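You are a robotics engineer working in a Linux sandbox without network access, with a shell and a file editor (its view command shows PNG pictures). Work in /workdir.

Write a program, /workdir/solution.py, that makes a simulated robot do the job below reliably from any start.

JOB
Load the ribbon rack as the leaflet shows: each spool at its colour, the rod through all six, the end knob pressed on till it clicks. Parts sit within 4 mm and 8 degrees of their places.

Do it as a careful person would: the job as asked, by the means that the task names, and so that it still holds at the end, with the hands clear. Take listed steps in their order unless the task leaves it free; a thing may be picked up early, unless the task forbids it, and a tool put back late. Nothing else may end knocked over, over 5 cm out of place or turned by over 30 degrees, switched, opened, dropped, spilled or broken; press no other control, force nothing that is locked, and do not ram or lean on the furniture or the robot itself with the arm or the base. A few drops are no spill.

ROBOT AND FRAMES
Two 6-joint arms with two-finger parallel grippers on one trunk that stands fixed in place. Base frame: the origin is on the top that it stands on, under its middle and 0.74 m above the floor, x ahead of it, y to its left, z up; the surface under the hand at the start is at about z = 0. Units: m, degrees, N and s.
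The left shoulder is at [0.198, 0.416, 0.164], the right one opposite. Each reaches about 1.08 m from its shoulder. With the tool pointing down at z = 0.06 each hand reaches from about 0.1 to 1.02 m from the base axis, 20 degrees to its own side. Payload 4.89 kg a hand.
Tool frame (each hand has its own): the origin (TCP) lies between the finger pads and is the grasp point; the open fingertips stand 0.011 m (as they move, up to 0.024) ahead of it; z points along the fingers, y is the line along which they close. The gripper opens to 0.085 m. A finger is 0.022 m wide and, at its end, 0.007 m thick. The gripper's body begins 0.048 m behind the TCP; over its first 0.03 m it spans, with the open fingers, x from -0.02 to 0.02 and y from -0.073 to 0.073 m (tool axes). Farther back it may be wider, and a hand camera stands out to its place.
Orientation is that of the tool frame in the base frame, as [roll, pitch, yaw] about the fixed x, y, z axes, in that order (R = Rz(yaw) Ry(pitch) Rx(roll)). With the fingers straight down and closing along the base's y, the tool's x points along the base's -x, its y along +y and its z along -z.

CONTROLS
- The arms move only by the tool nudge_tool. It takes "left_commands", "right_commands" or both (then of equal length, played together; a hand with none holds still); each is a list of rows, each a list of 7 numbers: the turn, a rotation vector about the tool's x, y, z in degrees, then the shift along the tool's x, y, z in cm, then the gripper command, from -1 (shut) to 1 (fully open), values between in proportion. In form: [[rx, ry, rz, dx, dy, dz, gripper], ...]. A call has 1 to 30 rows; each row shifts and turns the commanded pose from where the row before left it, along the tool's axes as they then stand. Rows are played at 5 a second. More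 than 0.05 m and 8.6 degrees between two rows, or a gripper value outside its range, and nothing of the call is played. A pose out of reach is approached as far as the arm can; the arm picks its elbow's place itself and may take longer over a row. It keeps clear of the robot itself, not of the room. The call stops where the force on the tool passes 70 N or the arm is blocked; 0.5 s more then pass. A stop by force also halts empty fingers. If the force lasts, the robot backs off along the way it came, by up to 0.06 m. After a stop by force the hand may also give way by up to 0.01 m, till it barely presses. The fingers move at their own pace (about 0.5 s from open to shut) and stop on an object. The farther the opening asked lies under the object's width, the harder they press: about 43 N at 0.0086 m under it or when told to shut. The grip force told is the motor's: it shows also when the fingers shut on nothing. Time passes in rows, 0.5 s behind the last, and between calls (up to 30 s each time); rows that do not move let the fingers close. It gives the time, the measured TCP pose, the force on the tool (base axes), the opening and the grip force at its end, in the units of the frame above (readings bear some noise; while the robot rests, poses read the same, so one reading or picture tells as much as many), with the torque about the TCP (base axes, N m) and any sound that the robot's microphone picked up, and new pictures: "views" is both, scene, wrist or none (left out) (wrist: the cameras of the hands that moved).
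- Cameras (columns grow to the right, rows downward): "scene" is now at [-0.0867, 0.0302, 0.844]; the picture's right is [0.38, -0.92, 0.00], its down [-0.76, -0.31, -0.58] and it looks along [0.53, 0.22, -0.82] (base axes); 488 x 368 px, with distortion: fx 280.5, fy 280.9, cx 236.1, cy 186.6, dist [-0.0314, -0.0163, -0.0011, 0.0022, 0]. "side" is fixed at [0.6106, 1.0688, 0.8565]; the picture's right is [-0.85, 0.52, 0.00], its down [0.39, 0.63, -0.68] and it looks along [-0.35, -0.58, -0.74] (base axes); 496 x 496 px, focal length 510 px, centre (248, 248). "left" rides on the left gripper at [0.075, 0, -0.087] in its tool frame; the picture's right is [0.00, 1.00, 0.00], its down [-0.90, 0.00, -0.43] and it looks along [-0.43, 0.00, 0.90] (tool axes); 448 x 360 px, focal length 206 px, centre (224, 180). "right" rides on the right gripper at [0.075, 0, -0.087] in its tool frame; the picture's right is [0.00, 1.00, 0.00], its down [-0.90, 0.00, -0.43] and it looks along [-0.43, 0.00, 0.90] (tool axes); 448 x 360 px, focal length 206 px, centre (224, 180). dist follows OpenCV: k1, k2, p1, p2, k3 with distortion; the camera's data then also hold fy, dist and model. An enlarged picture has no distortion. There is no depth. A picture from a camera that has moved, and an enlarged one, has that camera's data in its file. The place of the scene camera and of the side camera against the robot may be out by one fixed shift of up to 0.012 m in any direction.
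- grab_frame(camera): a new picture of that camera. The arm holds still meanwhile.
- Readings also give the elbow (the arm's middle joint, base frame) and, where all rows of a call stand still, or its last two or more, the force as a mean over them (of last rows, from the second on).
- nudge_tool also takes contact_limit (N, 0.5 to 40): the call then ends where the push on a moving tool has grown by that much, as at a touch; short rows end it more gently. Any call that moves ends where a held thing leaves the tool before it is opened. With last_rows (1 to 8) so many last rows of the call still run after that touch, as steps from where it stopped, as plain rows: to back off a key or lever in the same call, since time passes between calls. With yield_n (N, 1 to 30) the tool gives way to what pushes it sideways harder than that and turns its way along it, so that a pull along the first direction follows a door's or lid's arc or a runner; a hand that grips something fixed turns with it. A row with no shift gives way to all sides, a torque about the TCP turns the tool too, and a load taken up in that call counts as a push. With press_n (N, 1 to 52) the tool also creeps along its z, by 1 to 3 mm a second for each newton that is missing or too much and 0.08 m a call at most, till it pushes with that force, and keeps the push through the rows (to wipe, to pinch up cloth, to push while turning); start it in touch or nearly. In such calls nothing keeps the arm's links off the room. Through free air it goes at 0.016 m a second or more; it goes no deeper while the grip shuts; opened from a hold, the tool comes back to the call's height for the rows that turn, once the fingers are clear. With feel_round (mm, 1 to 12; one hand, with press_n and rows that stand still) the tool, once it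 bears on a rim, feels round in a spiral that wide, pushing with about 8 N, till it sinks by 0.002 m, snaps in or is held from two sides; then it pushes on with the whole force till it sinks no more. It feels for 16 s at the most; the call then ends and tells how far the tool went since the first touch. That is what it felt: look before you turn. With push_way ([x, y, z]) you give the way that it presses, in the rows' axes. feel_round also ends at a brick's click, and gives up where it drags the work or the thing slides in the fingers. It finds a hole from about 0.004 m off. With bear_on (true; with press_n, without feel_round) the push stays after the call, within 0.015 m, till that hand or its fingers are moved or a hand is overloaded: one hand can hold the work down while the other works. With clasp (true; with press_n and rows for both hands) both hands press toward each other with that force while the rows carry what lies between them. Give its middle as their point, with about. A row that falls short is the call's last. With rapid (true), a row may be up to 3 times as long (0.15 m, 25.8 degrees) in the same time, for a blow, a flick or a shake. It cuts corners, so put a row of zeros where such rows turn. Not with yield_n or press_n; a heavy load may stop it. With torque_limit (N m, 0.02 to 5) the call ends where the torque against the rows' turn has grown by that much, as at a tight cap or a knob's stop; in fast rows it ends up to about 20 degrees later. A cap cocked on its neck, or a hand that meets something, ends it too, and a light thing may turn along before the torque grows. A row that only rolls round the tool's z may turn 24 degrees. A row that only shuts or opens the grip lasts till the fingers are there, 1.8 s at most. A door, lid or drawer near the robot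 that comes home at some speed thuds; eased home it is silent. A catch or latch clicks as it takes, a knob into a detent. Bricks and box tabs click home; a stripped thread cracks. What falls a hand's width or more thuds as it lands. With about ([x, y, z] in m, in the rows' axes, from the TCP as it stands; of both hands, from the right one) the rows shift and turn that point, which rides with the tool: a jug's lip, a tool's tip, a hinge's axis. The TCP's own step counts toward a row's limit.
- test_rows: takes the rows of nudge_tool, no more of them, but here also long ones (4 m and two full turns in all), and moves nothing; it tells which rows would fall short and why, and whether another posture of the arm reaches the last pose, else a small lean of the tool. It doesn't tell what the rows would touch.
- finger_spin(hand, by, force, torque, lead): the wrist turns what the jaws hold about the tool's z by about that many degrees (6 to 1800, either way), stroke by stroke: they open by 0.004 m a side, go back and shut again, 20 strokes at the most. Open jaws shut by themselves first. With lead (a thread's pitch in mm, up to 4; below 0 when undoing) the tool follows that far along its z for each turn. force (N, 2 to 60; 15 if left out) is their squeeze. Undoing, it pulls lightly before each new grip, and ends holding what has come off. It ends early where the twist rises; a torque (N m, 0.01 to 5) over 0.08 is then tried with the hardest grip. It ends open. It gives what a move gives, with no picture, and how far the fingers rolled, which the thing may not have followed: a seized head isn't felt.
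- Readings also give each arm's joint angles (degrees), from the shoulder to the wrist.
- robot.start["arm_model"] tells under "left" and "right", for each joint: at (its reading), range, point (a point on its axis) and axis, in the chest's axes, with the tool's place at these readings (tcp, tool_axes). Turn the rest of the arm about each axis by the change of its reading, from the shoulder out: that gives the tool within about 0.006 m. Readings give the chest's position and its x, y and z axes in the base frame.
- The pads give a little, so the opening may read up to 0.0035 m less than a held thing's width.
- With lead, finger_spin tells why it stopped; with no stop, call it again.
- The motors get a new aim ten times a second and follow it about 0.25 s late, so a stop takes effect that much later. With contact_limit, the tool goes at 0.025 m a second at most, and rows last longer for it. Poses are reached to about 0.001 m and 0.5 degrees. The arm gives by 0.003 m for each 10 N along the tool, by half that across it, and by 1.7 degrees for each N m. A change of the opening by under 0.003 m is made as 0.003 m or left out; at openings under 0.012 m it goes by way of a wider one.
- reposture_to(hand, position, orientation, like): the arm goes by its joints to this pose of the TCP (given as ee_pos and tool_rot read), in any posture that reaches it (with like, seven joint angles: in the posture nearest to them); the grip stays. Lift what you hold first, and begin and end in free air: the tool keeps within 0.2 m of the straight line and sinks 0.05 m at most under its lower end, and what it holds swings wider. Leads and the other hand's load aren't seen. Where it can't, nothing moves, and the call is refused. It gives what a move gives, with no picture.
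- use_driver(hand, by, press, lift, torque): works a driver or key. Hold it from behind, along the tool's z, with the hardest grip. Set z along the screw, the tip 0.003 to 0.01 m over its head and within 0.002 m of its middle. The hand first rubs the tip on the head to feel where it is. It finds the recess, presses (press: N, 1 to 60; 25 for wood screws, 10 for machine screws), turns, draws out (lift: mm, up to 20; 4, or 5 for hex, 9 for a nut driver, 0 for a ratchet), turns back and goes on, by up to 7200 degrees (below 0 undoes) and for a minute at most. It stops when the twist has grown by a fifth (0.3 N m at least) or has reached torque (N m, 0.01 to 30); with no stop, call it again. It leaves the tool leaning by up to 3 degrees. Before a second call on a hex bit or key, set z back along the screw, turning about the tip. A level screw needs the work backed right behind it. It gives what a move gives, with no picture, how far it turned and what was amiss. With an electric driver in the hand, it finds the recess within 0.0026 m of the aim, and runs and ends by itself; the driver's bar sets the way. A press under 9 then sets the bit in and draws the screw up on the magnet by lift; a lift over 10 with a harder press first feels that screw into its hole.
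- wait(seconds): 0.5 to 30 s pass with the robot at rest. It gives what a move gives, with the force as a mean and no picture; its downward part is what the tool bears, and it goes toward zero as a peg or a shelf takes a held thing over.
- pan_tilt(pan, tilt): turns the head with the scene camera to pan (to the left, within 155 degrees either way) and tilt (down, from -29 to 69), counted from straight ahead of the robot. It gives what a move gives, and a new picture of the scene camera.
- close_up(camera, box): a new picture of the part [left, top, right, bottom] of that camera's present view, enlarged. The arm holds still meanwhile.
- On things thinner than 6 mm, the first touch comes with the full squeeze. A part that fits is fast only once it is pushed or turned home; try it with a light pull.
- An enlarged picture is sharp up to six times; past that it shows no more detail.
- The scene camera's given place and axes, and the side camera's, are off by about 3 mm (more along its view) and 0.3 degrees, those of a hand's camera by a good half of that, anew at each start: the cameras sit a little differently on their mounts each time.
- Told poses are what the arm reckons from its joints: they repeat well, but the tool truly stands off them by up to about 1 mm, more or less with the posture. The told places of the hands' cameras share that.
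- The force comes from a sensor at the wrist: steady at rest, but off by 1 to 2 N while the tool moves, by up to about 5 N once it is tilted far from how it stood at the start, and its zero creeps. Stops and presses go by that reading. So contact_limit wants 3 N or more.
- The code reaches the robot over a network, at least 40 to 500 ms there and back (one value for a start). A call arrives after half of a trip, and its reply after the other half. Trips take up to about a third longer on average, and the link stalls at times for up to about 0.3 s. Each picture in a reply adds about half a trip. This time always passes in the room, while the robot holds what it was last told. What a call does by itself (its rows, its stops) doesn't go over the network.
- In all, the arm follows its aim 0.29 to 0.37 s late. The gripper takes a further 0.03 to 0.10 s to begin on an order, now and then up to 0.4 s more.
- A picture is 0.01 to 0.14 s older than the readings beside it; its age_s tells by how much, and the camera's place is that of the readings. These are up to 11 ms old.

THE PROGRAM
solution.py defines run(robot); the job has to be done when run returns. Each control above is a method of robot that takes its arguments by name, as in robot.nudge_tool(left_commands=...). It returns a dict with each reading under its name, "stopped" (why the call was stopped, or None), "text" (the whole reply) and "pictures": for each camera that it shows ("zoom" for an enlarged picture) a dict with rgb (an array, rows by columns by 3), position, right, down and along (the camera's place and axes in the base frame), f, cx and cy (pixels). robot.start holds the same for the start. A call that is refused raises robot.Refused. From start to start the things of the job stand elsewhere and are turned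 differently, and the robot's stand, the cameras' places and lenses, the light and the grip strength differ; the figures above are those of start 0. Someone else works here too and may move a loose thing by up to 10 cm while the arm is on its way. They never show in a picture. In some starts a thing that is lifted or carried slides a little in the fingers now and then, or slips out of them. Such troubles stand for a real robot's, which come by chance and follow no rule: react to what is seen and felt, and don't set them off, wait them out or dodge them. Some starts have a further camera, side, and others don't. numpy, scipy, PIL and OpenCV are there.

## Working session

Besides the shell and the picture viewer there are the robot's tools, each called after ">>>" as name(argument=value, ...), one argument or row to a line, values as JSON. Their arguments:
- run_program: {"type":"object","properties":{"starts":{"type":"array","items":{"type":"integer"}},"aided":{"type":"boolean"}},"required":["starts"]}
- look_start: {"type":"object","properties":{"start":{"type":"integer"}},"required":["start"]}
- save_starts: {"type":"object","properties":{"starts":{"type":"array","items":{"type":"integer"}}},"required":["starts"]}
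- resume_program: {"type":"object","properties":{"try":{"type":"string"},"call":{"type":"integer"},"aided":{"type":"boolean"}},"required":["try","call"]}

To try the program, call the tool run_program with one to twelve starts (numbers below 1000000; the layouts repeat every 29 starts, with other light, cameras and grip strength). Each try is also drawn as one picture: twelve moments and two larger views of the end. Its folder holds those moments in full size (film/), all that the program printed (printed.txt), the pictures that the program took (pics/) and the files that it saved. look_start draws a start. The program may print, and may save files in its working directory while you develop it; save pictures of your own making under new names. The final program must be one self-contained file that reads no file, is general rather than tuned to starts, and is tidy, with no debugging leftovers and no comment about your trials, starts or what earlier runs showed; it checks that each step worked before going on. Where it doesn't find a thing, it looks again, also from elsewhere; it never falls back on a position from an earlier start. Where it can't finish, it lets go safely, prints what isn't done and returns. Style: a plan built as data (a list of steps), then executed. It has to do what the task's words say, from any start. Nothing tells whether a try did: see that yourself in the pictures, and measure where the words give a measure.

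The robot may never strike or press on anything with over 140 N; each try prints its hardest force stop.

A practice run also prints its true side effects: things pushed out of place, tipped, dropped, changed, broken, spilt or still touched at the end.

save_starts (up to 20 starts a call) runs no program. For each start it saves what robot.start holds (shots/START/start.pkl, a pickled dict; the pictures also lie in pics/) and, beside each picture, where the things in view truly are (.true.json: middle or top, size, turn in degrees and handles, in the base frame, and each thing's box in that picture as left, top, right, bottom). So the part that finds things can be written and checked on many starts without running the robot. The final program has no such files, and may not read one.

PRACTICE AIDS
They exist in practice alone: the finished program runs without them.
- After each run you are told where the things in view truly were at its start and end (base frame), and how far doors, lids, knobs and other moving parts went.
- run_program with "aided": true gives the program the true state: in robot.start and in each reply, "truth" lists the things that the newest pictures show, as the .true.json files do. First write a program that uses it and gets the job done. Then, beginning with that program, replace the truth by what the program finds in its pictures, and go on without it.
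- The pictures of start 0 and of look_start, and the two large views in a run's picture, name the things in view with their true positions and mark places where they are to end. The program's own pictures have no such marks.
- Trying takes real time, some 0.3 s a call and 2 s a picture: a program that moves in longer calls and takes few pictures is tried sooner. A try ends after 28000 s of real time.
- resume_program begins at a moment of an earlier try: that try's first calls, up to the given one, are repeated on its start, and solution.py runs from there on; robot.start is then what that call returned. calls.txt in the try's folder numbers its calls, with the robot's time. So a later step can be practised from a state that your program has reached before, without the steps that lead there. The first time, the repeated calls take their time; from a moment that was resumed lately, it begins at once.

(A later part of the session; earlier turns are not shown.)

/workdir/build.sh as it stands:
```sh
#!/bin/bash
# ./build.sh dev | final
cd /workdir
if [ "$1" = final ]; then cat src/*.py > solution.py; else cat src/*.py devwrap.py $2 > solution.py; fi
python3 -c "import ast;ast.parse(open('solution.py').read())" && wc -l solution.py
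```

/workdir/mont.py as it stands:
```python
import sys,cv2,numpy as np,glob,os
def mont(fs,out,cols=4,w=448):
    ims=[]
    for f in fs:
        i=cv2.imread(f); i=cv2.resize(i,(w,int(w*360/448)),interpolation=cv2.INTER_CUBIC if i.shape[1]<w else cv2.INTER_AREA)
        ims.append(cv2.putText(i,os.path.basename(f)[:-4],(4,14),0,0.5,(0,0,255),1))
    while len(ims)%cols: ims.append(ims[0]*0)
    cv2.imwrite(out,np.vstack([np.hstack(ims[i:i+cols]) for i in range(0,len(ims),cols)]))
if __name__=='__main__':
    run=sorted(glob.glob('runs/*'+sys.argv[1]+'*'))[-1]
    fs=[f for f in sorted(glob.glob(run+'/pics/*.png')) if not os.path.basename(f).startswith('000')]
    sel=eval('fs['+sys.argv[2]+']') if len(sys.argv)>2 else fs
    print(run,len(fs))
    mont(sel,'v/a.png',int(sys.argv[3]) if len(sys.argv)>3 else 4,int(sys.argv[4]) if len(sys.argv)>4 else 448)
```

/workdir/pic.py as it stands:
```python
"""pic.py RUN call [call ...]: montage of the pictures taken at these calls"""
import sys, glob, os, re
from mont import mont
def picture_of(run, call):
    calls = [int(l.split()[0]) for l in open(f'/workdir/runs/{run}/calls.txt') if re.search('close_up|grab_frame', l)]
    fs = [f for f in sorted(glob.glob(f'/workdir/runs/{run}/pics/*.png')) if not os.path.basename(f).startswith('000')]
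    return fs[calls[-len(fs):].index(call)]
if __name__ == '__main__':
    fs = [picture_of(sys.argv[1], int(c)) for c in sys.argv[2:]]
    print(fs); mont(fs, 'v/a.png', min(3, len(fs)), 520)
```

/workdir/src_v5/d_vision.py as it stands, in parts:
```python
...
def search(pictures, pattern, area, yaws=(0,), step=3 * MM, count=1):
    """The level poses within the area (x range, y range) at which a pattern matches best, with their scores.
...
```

View /workdir/v/a.png

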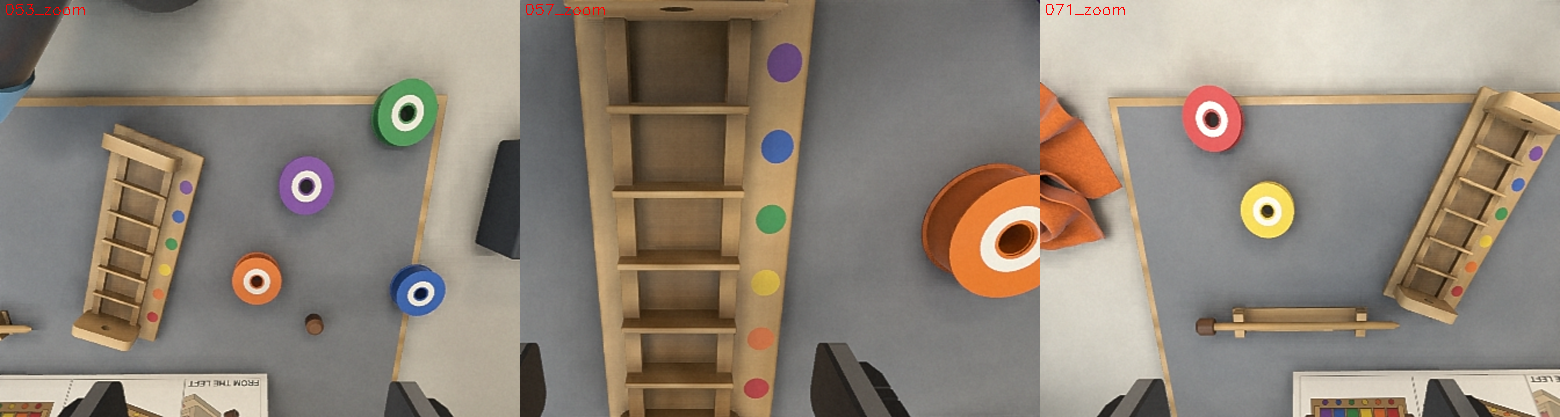

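```bash
cd /workdir && for r in 038_start421 037_start412 038_start429; do echo $r; grep -n "wait" runs/$r/calls.txt | tr '\n' ';'; echo; done; sed -n 36,56p runs/038_start421/calls.txt | tr '\n' ';'; echo; sed -n 175,260p src/i_job.py
```

```text
038_start421
44:44 84.9 s wait;
037_start412
78:78 146.8 s wait;172:172 305.1 s wait;
038_start429
110:110 222.6 s wait;114:114 231.8 s wait;
36 69.5 s close_up;37 72.5 s nudge_tool;38 72.5 s close_up;39 75.7 s nudge_tool;40 78.3 s nudge_tool;41 78.3 s close_up;42 80.4 s nudge_tool;43 83.3 s nudge_tool;44 84.9 s wait;45 88.6 s nudge_tool;46 89.5 s nudge_tool;47 92.0 s nudge_tool;48 93.0 s nudge_tool;49 93.9 s nudge_tool;50 96.4 s nudge_tool;51 96.5 s close_up;52 99.5 s nudge_tool;53 99.5 s close_up;54 103.8 s nudge_tool;55 103.8 s close_up;56 108.5 s nudge_tool;
        if not any(self.lower_spool(hand, colour) for _ in range(4)):
            raise Trouble(f"the {colour} spool does not go down into its slot")
        self.release(hand, 0.068)
        table.fitted[colour] = seat(colour)
        body.slide(hand, raised(body.aim[hand], 0.03), 0.01)
        self.rise(hand, 0.05)

    def lower_spool(self, hand, colour):
        """Measure the held spool and the rack in one picture and lower the spool. Returns whether it is seated."""
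        body, table = self.body, self.table
        over = self.planner.over_slot(colour, table.pose("rack"))
        self.travel(hand, raised(over, 0.074), [over])
        tool, dots = body.pose(hand), key_points("rack", table.pose("rack"))
        near = dots[np.argsort(np.linalg.norm(dots - place(tool @ shift(0.045)), axis=1))[:4]]
        picture = self.eyes.close(hand, np.vstack([near, key_points(colour, tool @ body.held[hand][1])]), 8 * MM)
        self.refit_spool(hand, picture)
        if self.refit_rack([picture], 2) > 5 * MM:
            return False
        rack, (_, held) = table.pose("rack"), body.held[hand]
        goal = with_part_at(frame(place(rack @ seat(colour)), over[:3, 0] @ rack[:3, 0] * rack[:3, 0]),
                            frame(place(held), axis(held) * axis(held)[0]))
        clear_of_plate = moved(goal, 1.5 * MM * goal[:3, 0] * (colour in ("red", "purple")))
        self.approach(hand, raised(clear_of_plate, 0.06))
        if not body.feel(hand, raised(clear_of_plate, 0.021), 4.0):
            self.settle(hand, raised(goal, 0.021))
            body.feel(hand, raised(body.aim[hand], -0.026), 4.0, 2.5 * MM)
        if self.way_to(hand, goal, -UP) < 3 * MM:
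            return True
        body.slide(hand, raised(body.aim[hand], 0.06), 0.015)
        return False

    def check_spools(self):
        if "rod" not in self.table.fitted:
            self.review_slots()
        for colour in COLOURS:
            if colour not in self.table.fitted:
                raise Trouble(f"the {colour} spool does not sit in its slot")

    # The rod.

    def start_rod(self):
        """Take the rod by its shaft and slide its first half in from the purple end."""
        table = self.table
        if "rod" in table.fitted:
            return
        heading = yaw_of(frame((0, 0, 0), UP, axis(table.pose("rod"))))
        self.inspect("rod", 0.24, hands=["right"], yaws=heading + np.array([-110, -90, -70, 70, 90, 110]))
        grip, hold = self.planner.rod_taking()
        self.take("right", "rod", grip, look=False)
        self.rise("right", 0.03)
        if not any(self.insert_rod(hold, drop) for drop in (0.5 * MM, 2 * MM, -MM)):
            raise Trouble("the rod does not slide in")
        table.fitted["rod"] = inverse(table.pose("rack")) @ self.release("right", OPENING["rod"])
        self.way_out.clear()
        self.rise("right", 0.05)

    def insert_rod(self, hold, drop):
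        """Slide the held rod in, this much under the holes' middle. Returns whether it went in."""
        body = self.body
        self.line_up_rod(hold)
        self.brace_rack()
        rack, (_, held) = self.table.pose("rack"), body.held["right"]
        before = with_part_at(raised(rack @ on_rod_axis(PLATE_OUTER + 4 * MM), -drop), held)
        inside = moved(before, -(Planner.ROD_FIRST_DEPTH + 4 * MM) * rack[:3, 0])
        self.way_out["right"] = moved(before, 0.016 * rack[:3, 0])
        if not body.feel("right", before, self.TOUCH):
            self.settle("right", before, 0.6 * MM, place(held))
            body.feel("right", moved(body.aim["right"], place(inside) - place(before)), 8.0)
        if self.way_to("right", inside, -rack[:3, 0]) < 0.02:
            return True
        body.slide("right", self.way_out["right"], 8 * MM)
        self.way_out.clear()
        self.unbrace_rack()
        return False

    def line_up_rod(self, hold):
        """Hold the rod before the purple plate and measure it against the rack with the other hand's camera."""
        body, table = self.body, self.table
        rack = table.pose("rack")
        before, inside = self.planner.threading(rack, *hold)
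        self.travel("right", raised(before, 0.03), [before, inside])
        self.approach("right", before)
        tool = body.pose("right")
        rod = tool @ body.held["right"][1]
        shaft = apply(rod, line((0, 0, -0.13), (0, 0, 0), 8))
        wood = solids_of("rest", table.pose("rest")) + solids_of("rack", rack)
```

```bash
cd /workdir && sed -n 60,82p runs/037_start412/calls.txt | tr '\n' ';'; echo; sed -n 98,126p runs/038_start429/calls.txt | tr '\n' ';'; echo; python3 - <<'E'
from pic import picture_of
from mont import mont
import re
def last_pics(run, upto, n, after):
    calls = [int(l.split()[0]) for l in open(f'runs/{run}/calls.txt') if re.search('close_up|grab_frame', l)]
    a=[c for c in calls if c<upto][-n:]+[c for c in calls if c>upto][:after]
    print(run,a)
    return [picture_of(run,c) for c in a]
fs=last_pics('038_start421',44,2,1)+last_pics('037_start412',78,2,1)+last_pics('038_start429',110,2,1)
mont(fs,'v/a.png',3,500)
E
```

```text
60 117.2 s nudge_tool;61 118.1 s nudge_tool;62 119.8 s nudge_tool;63 121.0 s nudge_tool;64 124.7 s nudge_tool;65 126.2 s nudge_tool;66 128.0 s nudge_tool;67 129.1 s nudge_tool;68 130.6 s nudge_tool;69 132.1 s nudge_tool;70 133.8 s nudge_tool;71 133.8 s close_up;72 135.8 s nudge_tool;73 138.9 s nudge_tool;74 140.7 s nudge_tool;75 141.8 s nudge_tool;76 145.1 s nudge_tool;77 145.2 s close_up;78 146.8 s wait;79 150.3 s nudge_tool;80 151.2 s nudge_tool;81 154.4 s nudge_tool;82 155.9 s nudge_tool;
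98 195.2 s nudge_tool;99 196.5 s nudge_tool;100 198.1 s nudge_tool;101 199.5 s nudge_tool;102 201.7 s nudge_tool;103 208.3 s nudge_tool;104 208.6 s close_up;105 210.5 s nudge_tool;106 213.7 s nudge_tool;107 215.8 s nudge_tool;108 217.0 s nudge_tool;109 220.9 s nudge_tool;110 222.6 s wait;111 226.4 s nudge_tool;112 227.4 s nudge_tool;113 230.1 s nudge_tool;114 231.8 s wait;115 232.9 s nudge_tool;116 233.9 s nudge_tool;117 235.1 s nudge_tool;118 236.8 s nudge_tool;119 237.8 s nudge_tool;120 242.7 s nudge_tool;121 242.9 s close_up;122 246.2 s nudge_tool;123 246.4 s close_up;124 249.0 s nudge_tool;125 249.2 s close_up;126 251.8 s nudge_tool;
038_start421 [38, 41, 51]
037_start412 [71, 77, 91]
038_start429 [95, 104, 121]
```

View /workdir/v/a.png

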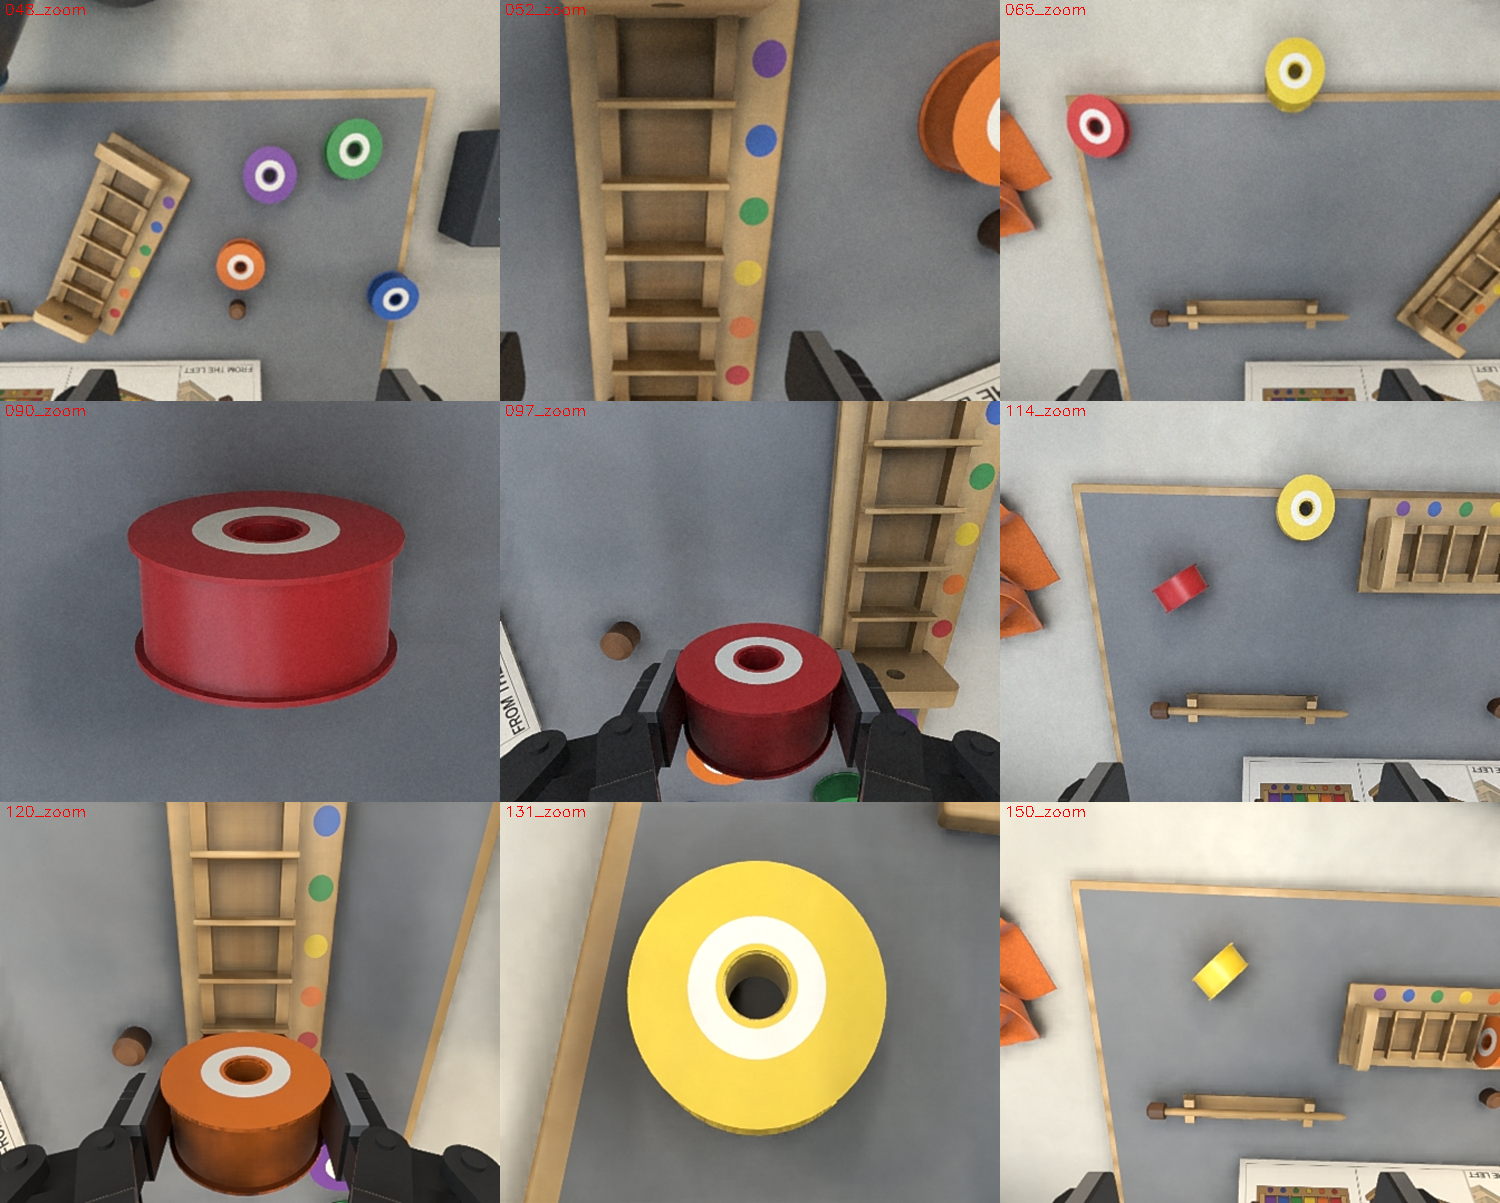

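```bash
cd /workdir && ./build.sh dev && cat lg.sh && sed -n 1,229p src/c_body.py
```

```text
2118 solution.py
#!/bin/bash
# ./lg.sh RUNPREFIX [pattern]
cd /workdir; for d in runs/$1*; do echo "--- $d"; grep -E "${2:-TROUBLE|heard|STOP [^t]}" $d/log.txt | cut -c1-${3:-200}; tail -n 4 $d/printed.txt | cut -c1-250; done


class Body:
    """Both arms as the robot reports them: what they have room for, and their moves."""

    ROW_STEP, ROW_SWING, ROW_JOINT = 0.04, 8.0, 10.0
    TRAVEL_ROOM, LINK_MARGIN, UNREACHED = 0.012, 8 * MM, -1.0

    def __init__(self, robot):
        self.robot = robot
        self.reading = robot.start
        self.arms = {hand: Arm(hand, robot.start) for hand in HANDS}
        self.aim = {hand: self.pose(hand) for hand in HANDS}
        self.asked = {hand: FULL_OPENING for hand in HANDS}
        self.held = {hand: None for hand in HANDS}
        self.load = {hand: None for hand in HANDS}
        self.clicked = False

    # What the robot tells.

    def pose(self, hand):
        pose = shift(*self.reading[hand + "_ee_pos"])
        pose[:3, :3] = Rotation.from_euler("xyz", self.reading[hand + "_tool_rot"], degrees=True).as_matrix()
        return pose

    def opening(self, hand):
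        return self.reading[hand + "_grip_width"]

    def force(self, hand):
        return np.array(self.reading[hand + "_ft_force"])

    def call(self, control, **arguments):
        try:
            reply = getattr(self.robot, control)(**arguments)
        except self.robot.Refused as refusal:
            raise Trouble(f"{control} was refused: {refusal}") from None
        if "left_ee_pos" in reply:
            self.reading = reply
        self.clicked |= bool(re.search(r"heard:.*(snap|click)", reply["text"]))
        return reply

    def hold(self, hand, name, pose):
        """Note that the hand holds a part at this pose in its tool frame."""
        self.held[hand], self.load[hand] = (name, pose), balls_of(name, pose)

    def forget(self, hand):
        self.held[hand] = self.load[hand] = None

    def has_slid(self, hand):
        """Whether the fingers have come to hold their part by its very edge."""
        return bool(self.held[hand]) and self.opening(hand) < WIDTH[self.held[hand][0]] - 4 * MM

    def check_grips(self):
        for hand in HANDS:
            name, _ = self.held[hand] or (None, None)
            if name and self.opening(hand) < 4 * MM:
                self.forget(hand)
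                raise Trouble(f"the {title(name)} has slipped out of the fingers")

    # Room.

    def outline(self, hand, poses, opening=FULL_OPENING):
        """The balls of the whole arm and hand at each pose."""
        links = self.arms[hand].balls(self.arms[hand].joints(poses))
        return np.concatenate([*links, carried(poses, np.vstack([PALM_BALLS, finger_balls(opening)]))], 1)

    def standing(self, hand):
        """The balls of the arm and its load as they stand now."""
        poses = self.aim[hand][None]
        parts = [self.outline(hand, poses, self.opening(hand))[0], self.arms[hand].column]
        if self.load[hand] is not None:
            parts.append(carried(poses, self.load[hand])[0])
        return np.vstack(parts)

    def room(self, hand, poses, solids, opening=FULL_OPENING, load=None, others=None, least_slack=0.0):
        """The least clearance of arm, hand and load at each pose; negative where it cannot be taken.

        `others` are the balls of the other arm; left out, only its fixed column counts.
        Forearm and wrist feel no touch, so they keep a margin from the solids.
        """
        arm, poses = self.arms[hand], np.reshape(poses, (-1, 4, 4))
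        joints = arm.joints(poses)
        reached = np.flatnonzero(arm.slack(joints) > least_slack)
        room = np.full(len(poses), self.UNREACHED)
        others = self.arms[OTHER[hand]].column if others is None else others
        tool = np.vstack([PALM_BALLS, finger_balls(opening)] + ([] if load is None else [load]))
        for chunk in np.array_split(reached, math.ceil(len(reached) / 150)) if len(reached) else ():
            upper, fore, wrist = arm.balls(joints[chunk])
            held = carried(poses[chunk], tool)
            end = np.concatenate([wrist, held], 1)
            moving = np.concatenate([upper, fore, end], 1)
            padded = np.concatenate([fore, wrist], 1) + [0, 0, 0, self.LINK_MARGIN]
            room[chunk] = np.min([room_around(np.concatenate([upper, padded, held], 1), solids),
                                  room_between(moving, others), room_between(end, arm.column),
                                  room_between(end, upper), room_between(held, fore)], 0)
        return room

    def strain(self, hand, poses):
        """A cost that grows as the arm nears a joint's end or has to reach far."""
        arm = self.arms[hand]
        joints = arm.joints(poses)
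        cost = np.exp(-arm.slack(joints) / 8) + np.exp((40 - joints[..., 2]) / 25) * 0.5
        return np.nan_to_num(cost, nan=9.0)

    # Routes through free air.

    def route(self, hand, goal, solids, others=None):
        """Legs of closely spaced poses that lead to the goal with room to spare, or None."""
        arm, start = self.arms[hand], self.aim[hand]
        least_slack = np.clip(arm.slack(arm.joints(start)) - 1, -20, 0)

        def room(poses):
            return self.room(hand, poses, solids, self.opening(hand), self.load[hand], others, least_slack)

        def swing(a, b):
            first, last = arm.joints(a), arm.joints(b)
            count = math.ceil(np.nan_to_num(np.abs(last - first).max()) / 1.5) + 2
            return arm.poses(np.linspace(first, last, count)[1:])

        def glide(a, b):
            poses = swing(a, b)
            poses[:, :3, 3] = np.linspace(place(a), place(b), len(poses) + 1)[1:]
            return poses

        def at_height(pose, z):
            return raised(pose, z - pose[2, 3])

        def ways():
            yield from ([way(start, goal)] for way in (glide, swing))
            tops = max(start[2, 3], goal[2, 3]) + np.array([0, 0.03, 0.07, 0.15, 0.3])
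            for top, way in itertools.product(tops, (glide, swing)):
                a, b = at_height(start, top), at_height(goal, top)
                yield [straight(start, a), way(a, b), straight(b, goal)]
            random = np.random.default_rng(0)
            for spread in np.linspace(8, 45, 150):
                a, b = (raised(pose, random.uniform(0, 0.15)) for pose in (start, goal))
                via = arm.poses((arm.joints(a) + arm.joints(b)) / 2 + random.normal(0, spread, 6))
                if np.isfinite(via).all() and room(via)[0] > self.TRAVEL_ROOM:
                    yield [straight(start, a), swing(a, via), swing(via, b), straight(b, goal)]

        here, there = room([start, goal])
        if there <= 0 or here == self.UNREACHED:
            return None
        needed = min(self.TRAVEL_ROOM, here, there) - MM
        for legs in ways():
            poses = np.concatenate([start[None], *legs])
            smooth = np.abs(np.diff(arm.joints(poses), axis=0)).max() < self.ROW_JOINT
            if smooth and room(poses[::4]).min() > needed and room(poses).min() > needed:
                return legs
        return None

    def follow(self, hand, legs):
        """Play a route, with a short rest at each corner. Rows add up, so the aim is then set by the reading."""
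        arm, waypoints = self.arms[hand], []
        start = last = self.aim[hand]
        for leg in legs:
            if len(leg) == 1 and distance(last, leg[0]) < 0.1 * MM and np.allclose(last, leg[0], atol=1e-3):
                continue
            for pose, following in zip(leg, leg[1:]):
                if (distance(last, following) > self.ROW_STEP
                        or np.linalg.norm(rotation_between(last, following)) > self.ROW_SWING
                        or np.abs(arm.joints(following) - arm.joints(last)).max() > self.ROW_JOINT):
                    waypoints.append(pose)
                    last = pose
            last = leg[-1]
            waypoints += [last, last]
        if waypoints:
            self.expect_free(hand, self.play({hand: waypoints[:-1]}), 5 * MM + 0.015 * distance(start, last))
            pose = self.pose(hand)
            self.aim[hand] = pose @ turn(*rotation_between(pose, last) * 0.6)

    # Moves.

    def play(self, waypoints, **options):
        """Send each hand through its waypoints, one a row. Returns why the robot stopped, or None."""
        count = max(len(poses) for poses in waypoints.values())
        for first in range(0, count, 30):
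            rows = {}
            for hand, poses in waypoints.items():
                rows[hand + "_commands"] = [self._row(hand, poses[min(i, len(poses) - 1)])
                                            for i in range(first, min(count, first + 30))]
            try:
                stopped = self.call("nudge_tool", **rows, **options)["stopped"]
            except Trouble:
                self.aim.update({hand: self.pose(hand) for hand in waypoints})
                raise
            if stopped:
                self.aim.update({hand: self.pose(hand) for hand in waypoints})
            self.check_grips()
            if stopped:
                return stopped
        return None

    def _row(self, hand, pose):
        last, self.aim[hand] = self.aim[hand], pose
        step = last[:3, :3].T @ (place(pose) - place(last))
        grip = 2 * self.asked[hand] / FULL_OPENING - 1
        return [float(v) for v in (*rotation_between(last, pose), *step * 100, grip)]

    def expect_free(self, hand, stopped, slack=5 * MM):
        """Raise unless the hand has come to its aim unhindered."""
        if stopped:
            raise Trouble(f"the {hand} hand was stopped on its way: {stopped}")
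        pose = self.pose(hand)
        if distance(pose, self.aim[hand]) > slack or np.linalg.norm(rotation_between(pose, self.aim[hand])) > 2.5:
            self.aim[hand] = pose
            raise Trouble(f"the {hand} hand fell short of its aim")

    def slide(self, hand, goal, step=0.025):
        """A straight move through free air."""
        self.expect_free(hand, self.play({hand: straight(self.aim[hand], goal, step, self.ROW_SWING)}))

    def feel(self, hand, goal, limit, step=5 * MM):
        """A slow straight move that ends at a touch, with the aim left on its line. Returns whether it touched."""
        start = self.aim[hand]
        stopped = self.play({hand: straight(start, goal, step)}, contact_limit=limit)
        if stopped and "force" not in stopped:
            raise Trouble(f"the {hand} hand was stopped on its way: {stopped}")
        if stopped and "line" in stopped:
            path = straight(start, goal, 0.1 * MM)
            self.aim[hand] = path[np.argmin(np.linalg.norm(place(path) - place(self.pose(hand)), axis=1))]
        return bool(stopped)

    def set_opening(self, hand, opening):
        """Open or shut the fingers and return the opening that they reach."""
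        if opening != self.asked[hand]:
            self.asked[hand] = opening
            self.play({hand: [self.aim[hand]]})
        return self.opening(hand)
```

>>> run_program(
  starts=[429],
)

```text
start 429: the program ran to its end; ended at 585 s after 310 calls; force stops 0; side effects: none; picture: runs/039_start429/film.png
truly, at the start (base frame, m): ribbon rack middle [0.331, 0.36, 0.04], turned -92.0 degrees; red ribbon spool middle [0.212, 0.058, 0.022], turned 167.0 degrees; orange ribbon spool middle [0.354, 0.534, 0.022], turned -92.0 degrees; yellow ribbon spool middle [0.238, 0.197, 0.022], turned -106.0 degrees; green ribbon spool middle [0.252, 0.647, 0.022], turned -65.0 degrees; blue ribbon spool middle [0.377, 0.659, 0.022], turned -92.0 degrees; purple ribbon spool middle [0.266, 0.544, 0.022], turned 134.0 degrees; spool rod middle [0.436, 0.134, 0.03], turned 178.0 degrees; rod end knob middle [0.418, 0.443, 0.02], turned -144.0 degrees; storage label middle [0.267, 0.825, 0.075], turned -90.0 degrees; label feeder middle [0.293, 0.825, 0.038], turned -90.0 degrees; washing soda box middle [0.317, 0.965, 0.018], turned 3.0 degrees; liner box middle [0.317, 1.05, 0.02], turned -2.0 degrees; rod rest middle [0.435, 0.137, 0.02], turned -92.0 degrees; polishing cloth middle [0.285, -0.185, 0.019], its own corners [[0.326, -0.287, 0.002], [0.292, -0.167, 0.001], [0.291, -0.086, 0.001], [0.172, -0.256, 0.001]], 35% lying open; carton leaflet middle [0.516, 1.14, 0.133], turned -90.0 degrees
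truly, at the end (base frame, m): ribbon rack middle [0.331, 0.363, 0.04], turned -92.0 degrees; red ribbon spool middle [0.34, 0.444, 0.051], turned 178.0 degrees; orange ribbon spool middle [0.339, 0.412, 0.051], turned -2.0 degrees; yellow ribbon spool middle [0.338, 0.379, 0.051], turned -2.0 degrees; green ribbon spool middle [0.337, 0.348, 0.051], turned 178.0 degrees; blue ribbon spool middle [0.336, 0.316, 0.051], turned 178.0 degrees; purple ribbon spool middle [0.335, 0.284, 0.051], turned -2.0 degrees; spool rod middle [0.337, 0.359, 0.053], turned 178.0 degrees; rod end knob middle [0.341, 0.482, 0.053], turned -2.0 degrees; ribbon rack leaflet middle [0.615, 0.331, 0.142], turned -92.0 degrees; grey work board middle [0.457, 0.336, 0.005], turned -92.0 degrees; polishing cloth middle [0.285, -0.185, 0.019], its own corners [[0.326, -0.287, 0.002], [0.292, -0.167, 0.001], [0.291, -0.086, 0.001], [0.172, -0.256, 0.001]], 35% lying open; rod rest middle [0.436, 0.137, 0.02], turned -92.0 degrees
The rack is loaded and the knob has clicked.
```

```bash
cd /workdir && cat > solution.py <<'E'
def run(robot):
    print(robot.start["text"][:1500])
    print(robot.wait(seconds=2)["text"][:900])
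E
```

```text
(no output)
```

>>> resume_program(
  try="038_start429",
  call=113,
)

```text
start 429: the program ran to its end; ended at 233 s after 1 calls; force stops 0; side effects: none; picture: runs/040_start429/film.png
truly, at the start (base frame, m): ribbon rack middle [0.331, 0.36, 0.04], turned -92.0 degrees; red ribbon spool middle [0.212, 0.058, 0.022], turned 167.0 degrees; orange ribbon spool middle [0.354, 0.534, 0.022], turned -92.0 degrees; yellow ribbon spool middle [0.238, 0.197, 0.022], turned -106.0 degrees; green ribbon spool middle [0.252, 0.647, 0.022], turned -65.0 degrees; blue ribbon spool middle [0.377, 0.659, 0.022], turned -92.0 degrees; purple ribbon spool middle [0.266, 0.544, 0.022], turned 134.0 degrees; spool rod middle [0.436, 0.134, 0.03], turned 178.0 degrees; rod end knob middle [0.418, 0.443, 0.02], turned -144.0 degrees; storage label middle [0.267, 0.825, 0.075], turned -90.0 degrees; label feeder middle [0.293, 0.825, 0.038], turned -90.0 degrees; washing soda box middle [0.317, 0.965, 0.018], turned 3.0 degrees; liner box middle [0.317, 1.05, 0.02], turned -2.0 degrees; rod rest middle [0.435, 0.137, 0.02], turned -92.0 degrees; polishing cloth middle [0.285, -0.185, 0.019], its own corners [[0.326, -0.287, 0.002], [0.292, -0.167, 0.001], [0.291, -0.086, 0.001], [0.172, -0.256, 0.001]], 35% lying open; carton leaflet middle [0.516, 1.14, 0.133], turned -90.0 degrees
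truly, at the end (base frame, m): ribbon rack middle [0.331, 0.36, 0.04], turned -92.0 degrees; red ribbon spool middle [0.34, 0.44, 0.05], turned 178.0 degrees; orange ribbon spool middle [0.339, 0.408, 0.051], turned -2.0 degrees; yellow ribbon spool middle [0.269, 0.106, 0.037], turned -49.0 degrees; green ribbon spool middle [0.252, 0.647, 0.022], turned -65.0 degrees; blue ribbon spool middle [0.377, 0.659, 0.022], turned -92.0 degrees; purple ribbon spool middle [0.266, 0.544, 0.022], turned 134.0 degrees; spool rod middle [0.436, 0.134, 0.03], turned 178.0 degrees; rod end knob middle [0.418, 0.443, 0.02], turned -144.0 degrees; rod rest middle [0.435, 0.137, 0.02], turned -92.0 degrees; polishing cloth middle [0.285, -0.185, 0.019], its own corners [[0.326, -0.287, 0.002], [0.292, -0.167, 0.001], [0.291, -0.086, 0.001], [0.172, -0.256, 0.001]], 35% lying open; grey work board middle [0.457, 0.336, 0.005], turned -92.0 degrees; ribbon rack leaflet middle [0.615, 0.331, 0.142], turned -92.0 degrees
clock: 230.1
left_ee_pos: [0.3194, 0.2014, 0.3748]
left_tool_rot: [-177.5, -0.9, 45.7]
left_ft_force: [0.1, -0.8, -0.8]
left_wrist_torque: [0.11, -0.01, 0.0]
left_grip_width: 0.0
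left_grasp_force: 24.2
left_joint angles: [18.3, -22.7, 0.0, 103.4, 78.8, 91.9, -115.9]
left_elbow: [-0.0981, 0.465, 0.5563]
right_ee_pos: [0.4997, -0.164, 0.3587]
right_tool_rot: [179.9, 0.3, -84.8]
right_ft_force: [-0.4, 0.3, -0.4]
right_wrist_torque: [-0.05, -0.08, -0.01]
right_grip_width: 0.0853
right_grasp_force: 0.1
right_joint angles: [14.8, -0.1, 0.0, 88.4, 88.2, 89.7, -80.4]
right_elbow: [0.057, -0.4129, 0.5891]
left joints allow a turn about the tool's z of: [60.0, -290.0]
chest position: [-0.0001, 0.0002, 0.1641]
chest axes: [[1.0, 0.0001, 0.0], [-0.0001, 1.0, 0.0], [0.0, 0.0, 1.0]]
head pan, tilt: [40.0, 62.2]
clock: 232.8
left_ee_pos: [0.3195, 0.2013, 0.3746]
left_tool_rot: [-177.6, -1.1, 45.7]
left_ft_force: [-0.3, -0.6, -0.9]
left_mean force: [-0.26, -0.64, -0.99]
left_wrist_torque: [0.08, -0.05, -0.02]
left_grip_width: 0.0
left_grasp_force: 24.3
left_joint angles: [18.5, -22.8, 0.0, 103.4, 79.0, 92.0, -115.8]
left_elbow: [-0.0981, 0.465, 0.5563]
right_ee_pos: [0.4997, -0.164, 0.3587]
right_tool_rot: [179.9, 0.3, -84.8]
right_ft_force: [-0.2, 0.4, -0.7]
right_mean force: [-0.34, 0.38, -0.55]
right_wrist_torque: [-0.06, -0.04, 0.0]
right_grip_width: 0.0853
right_grasp_force: 0.0
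right_joint angles: [14.8, -0.1, 0.0, 88.4, 88.2, 89.7, -80.4]
right_elbow: [0.057, -0.4129, 0.5891]
chest position: [-0.0001, 0.0002, 0.1641]
chest axes: [[1.0, 0.0, 0.0], [0.0, 1.0, 0.0], [0.0, 0.0, 1.0]]
head pan, tilt: [40.0, 62.2]
```

```bash
cd /workdir && ./build.sh final && md5sum solution.py solution_v5.py
```

```text
2034 solution.py
ec9a9652715b9eaf6c1b19dabefed017  solution.py
ec9a9652715b9eaf6c1b19dabefed017  solution_v5.py
```

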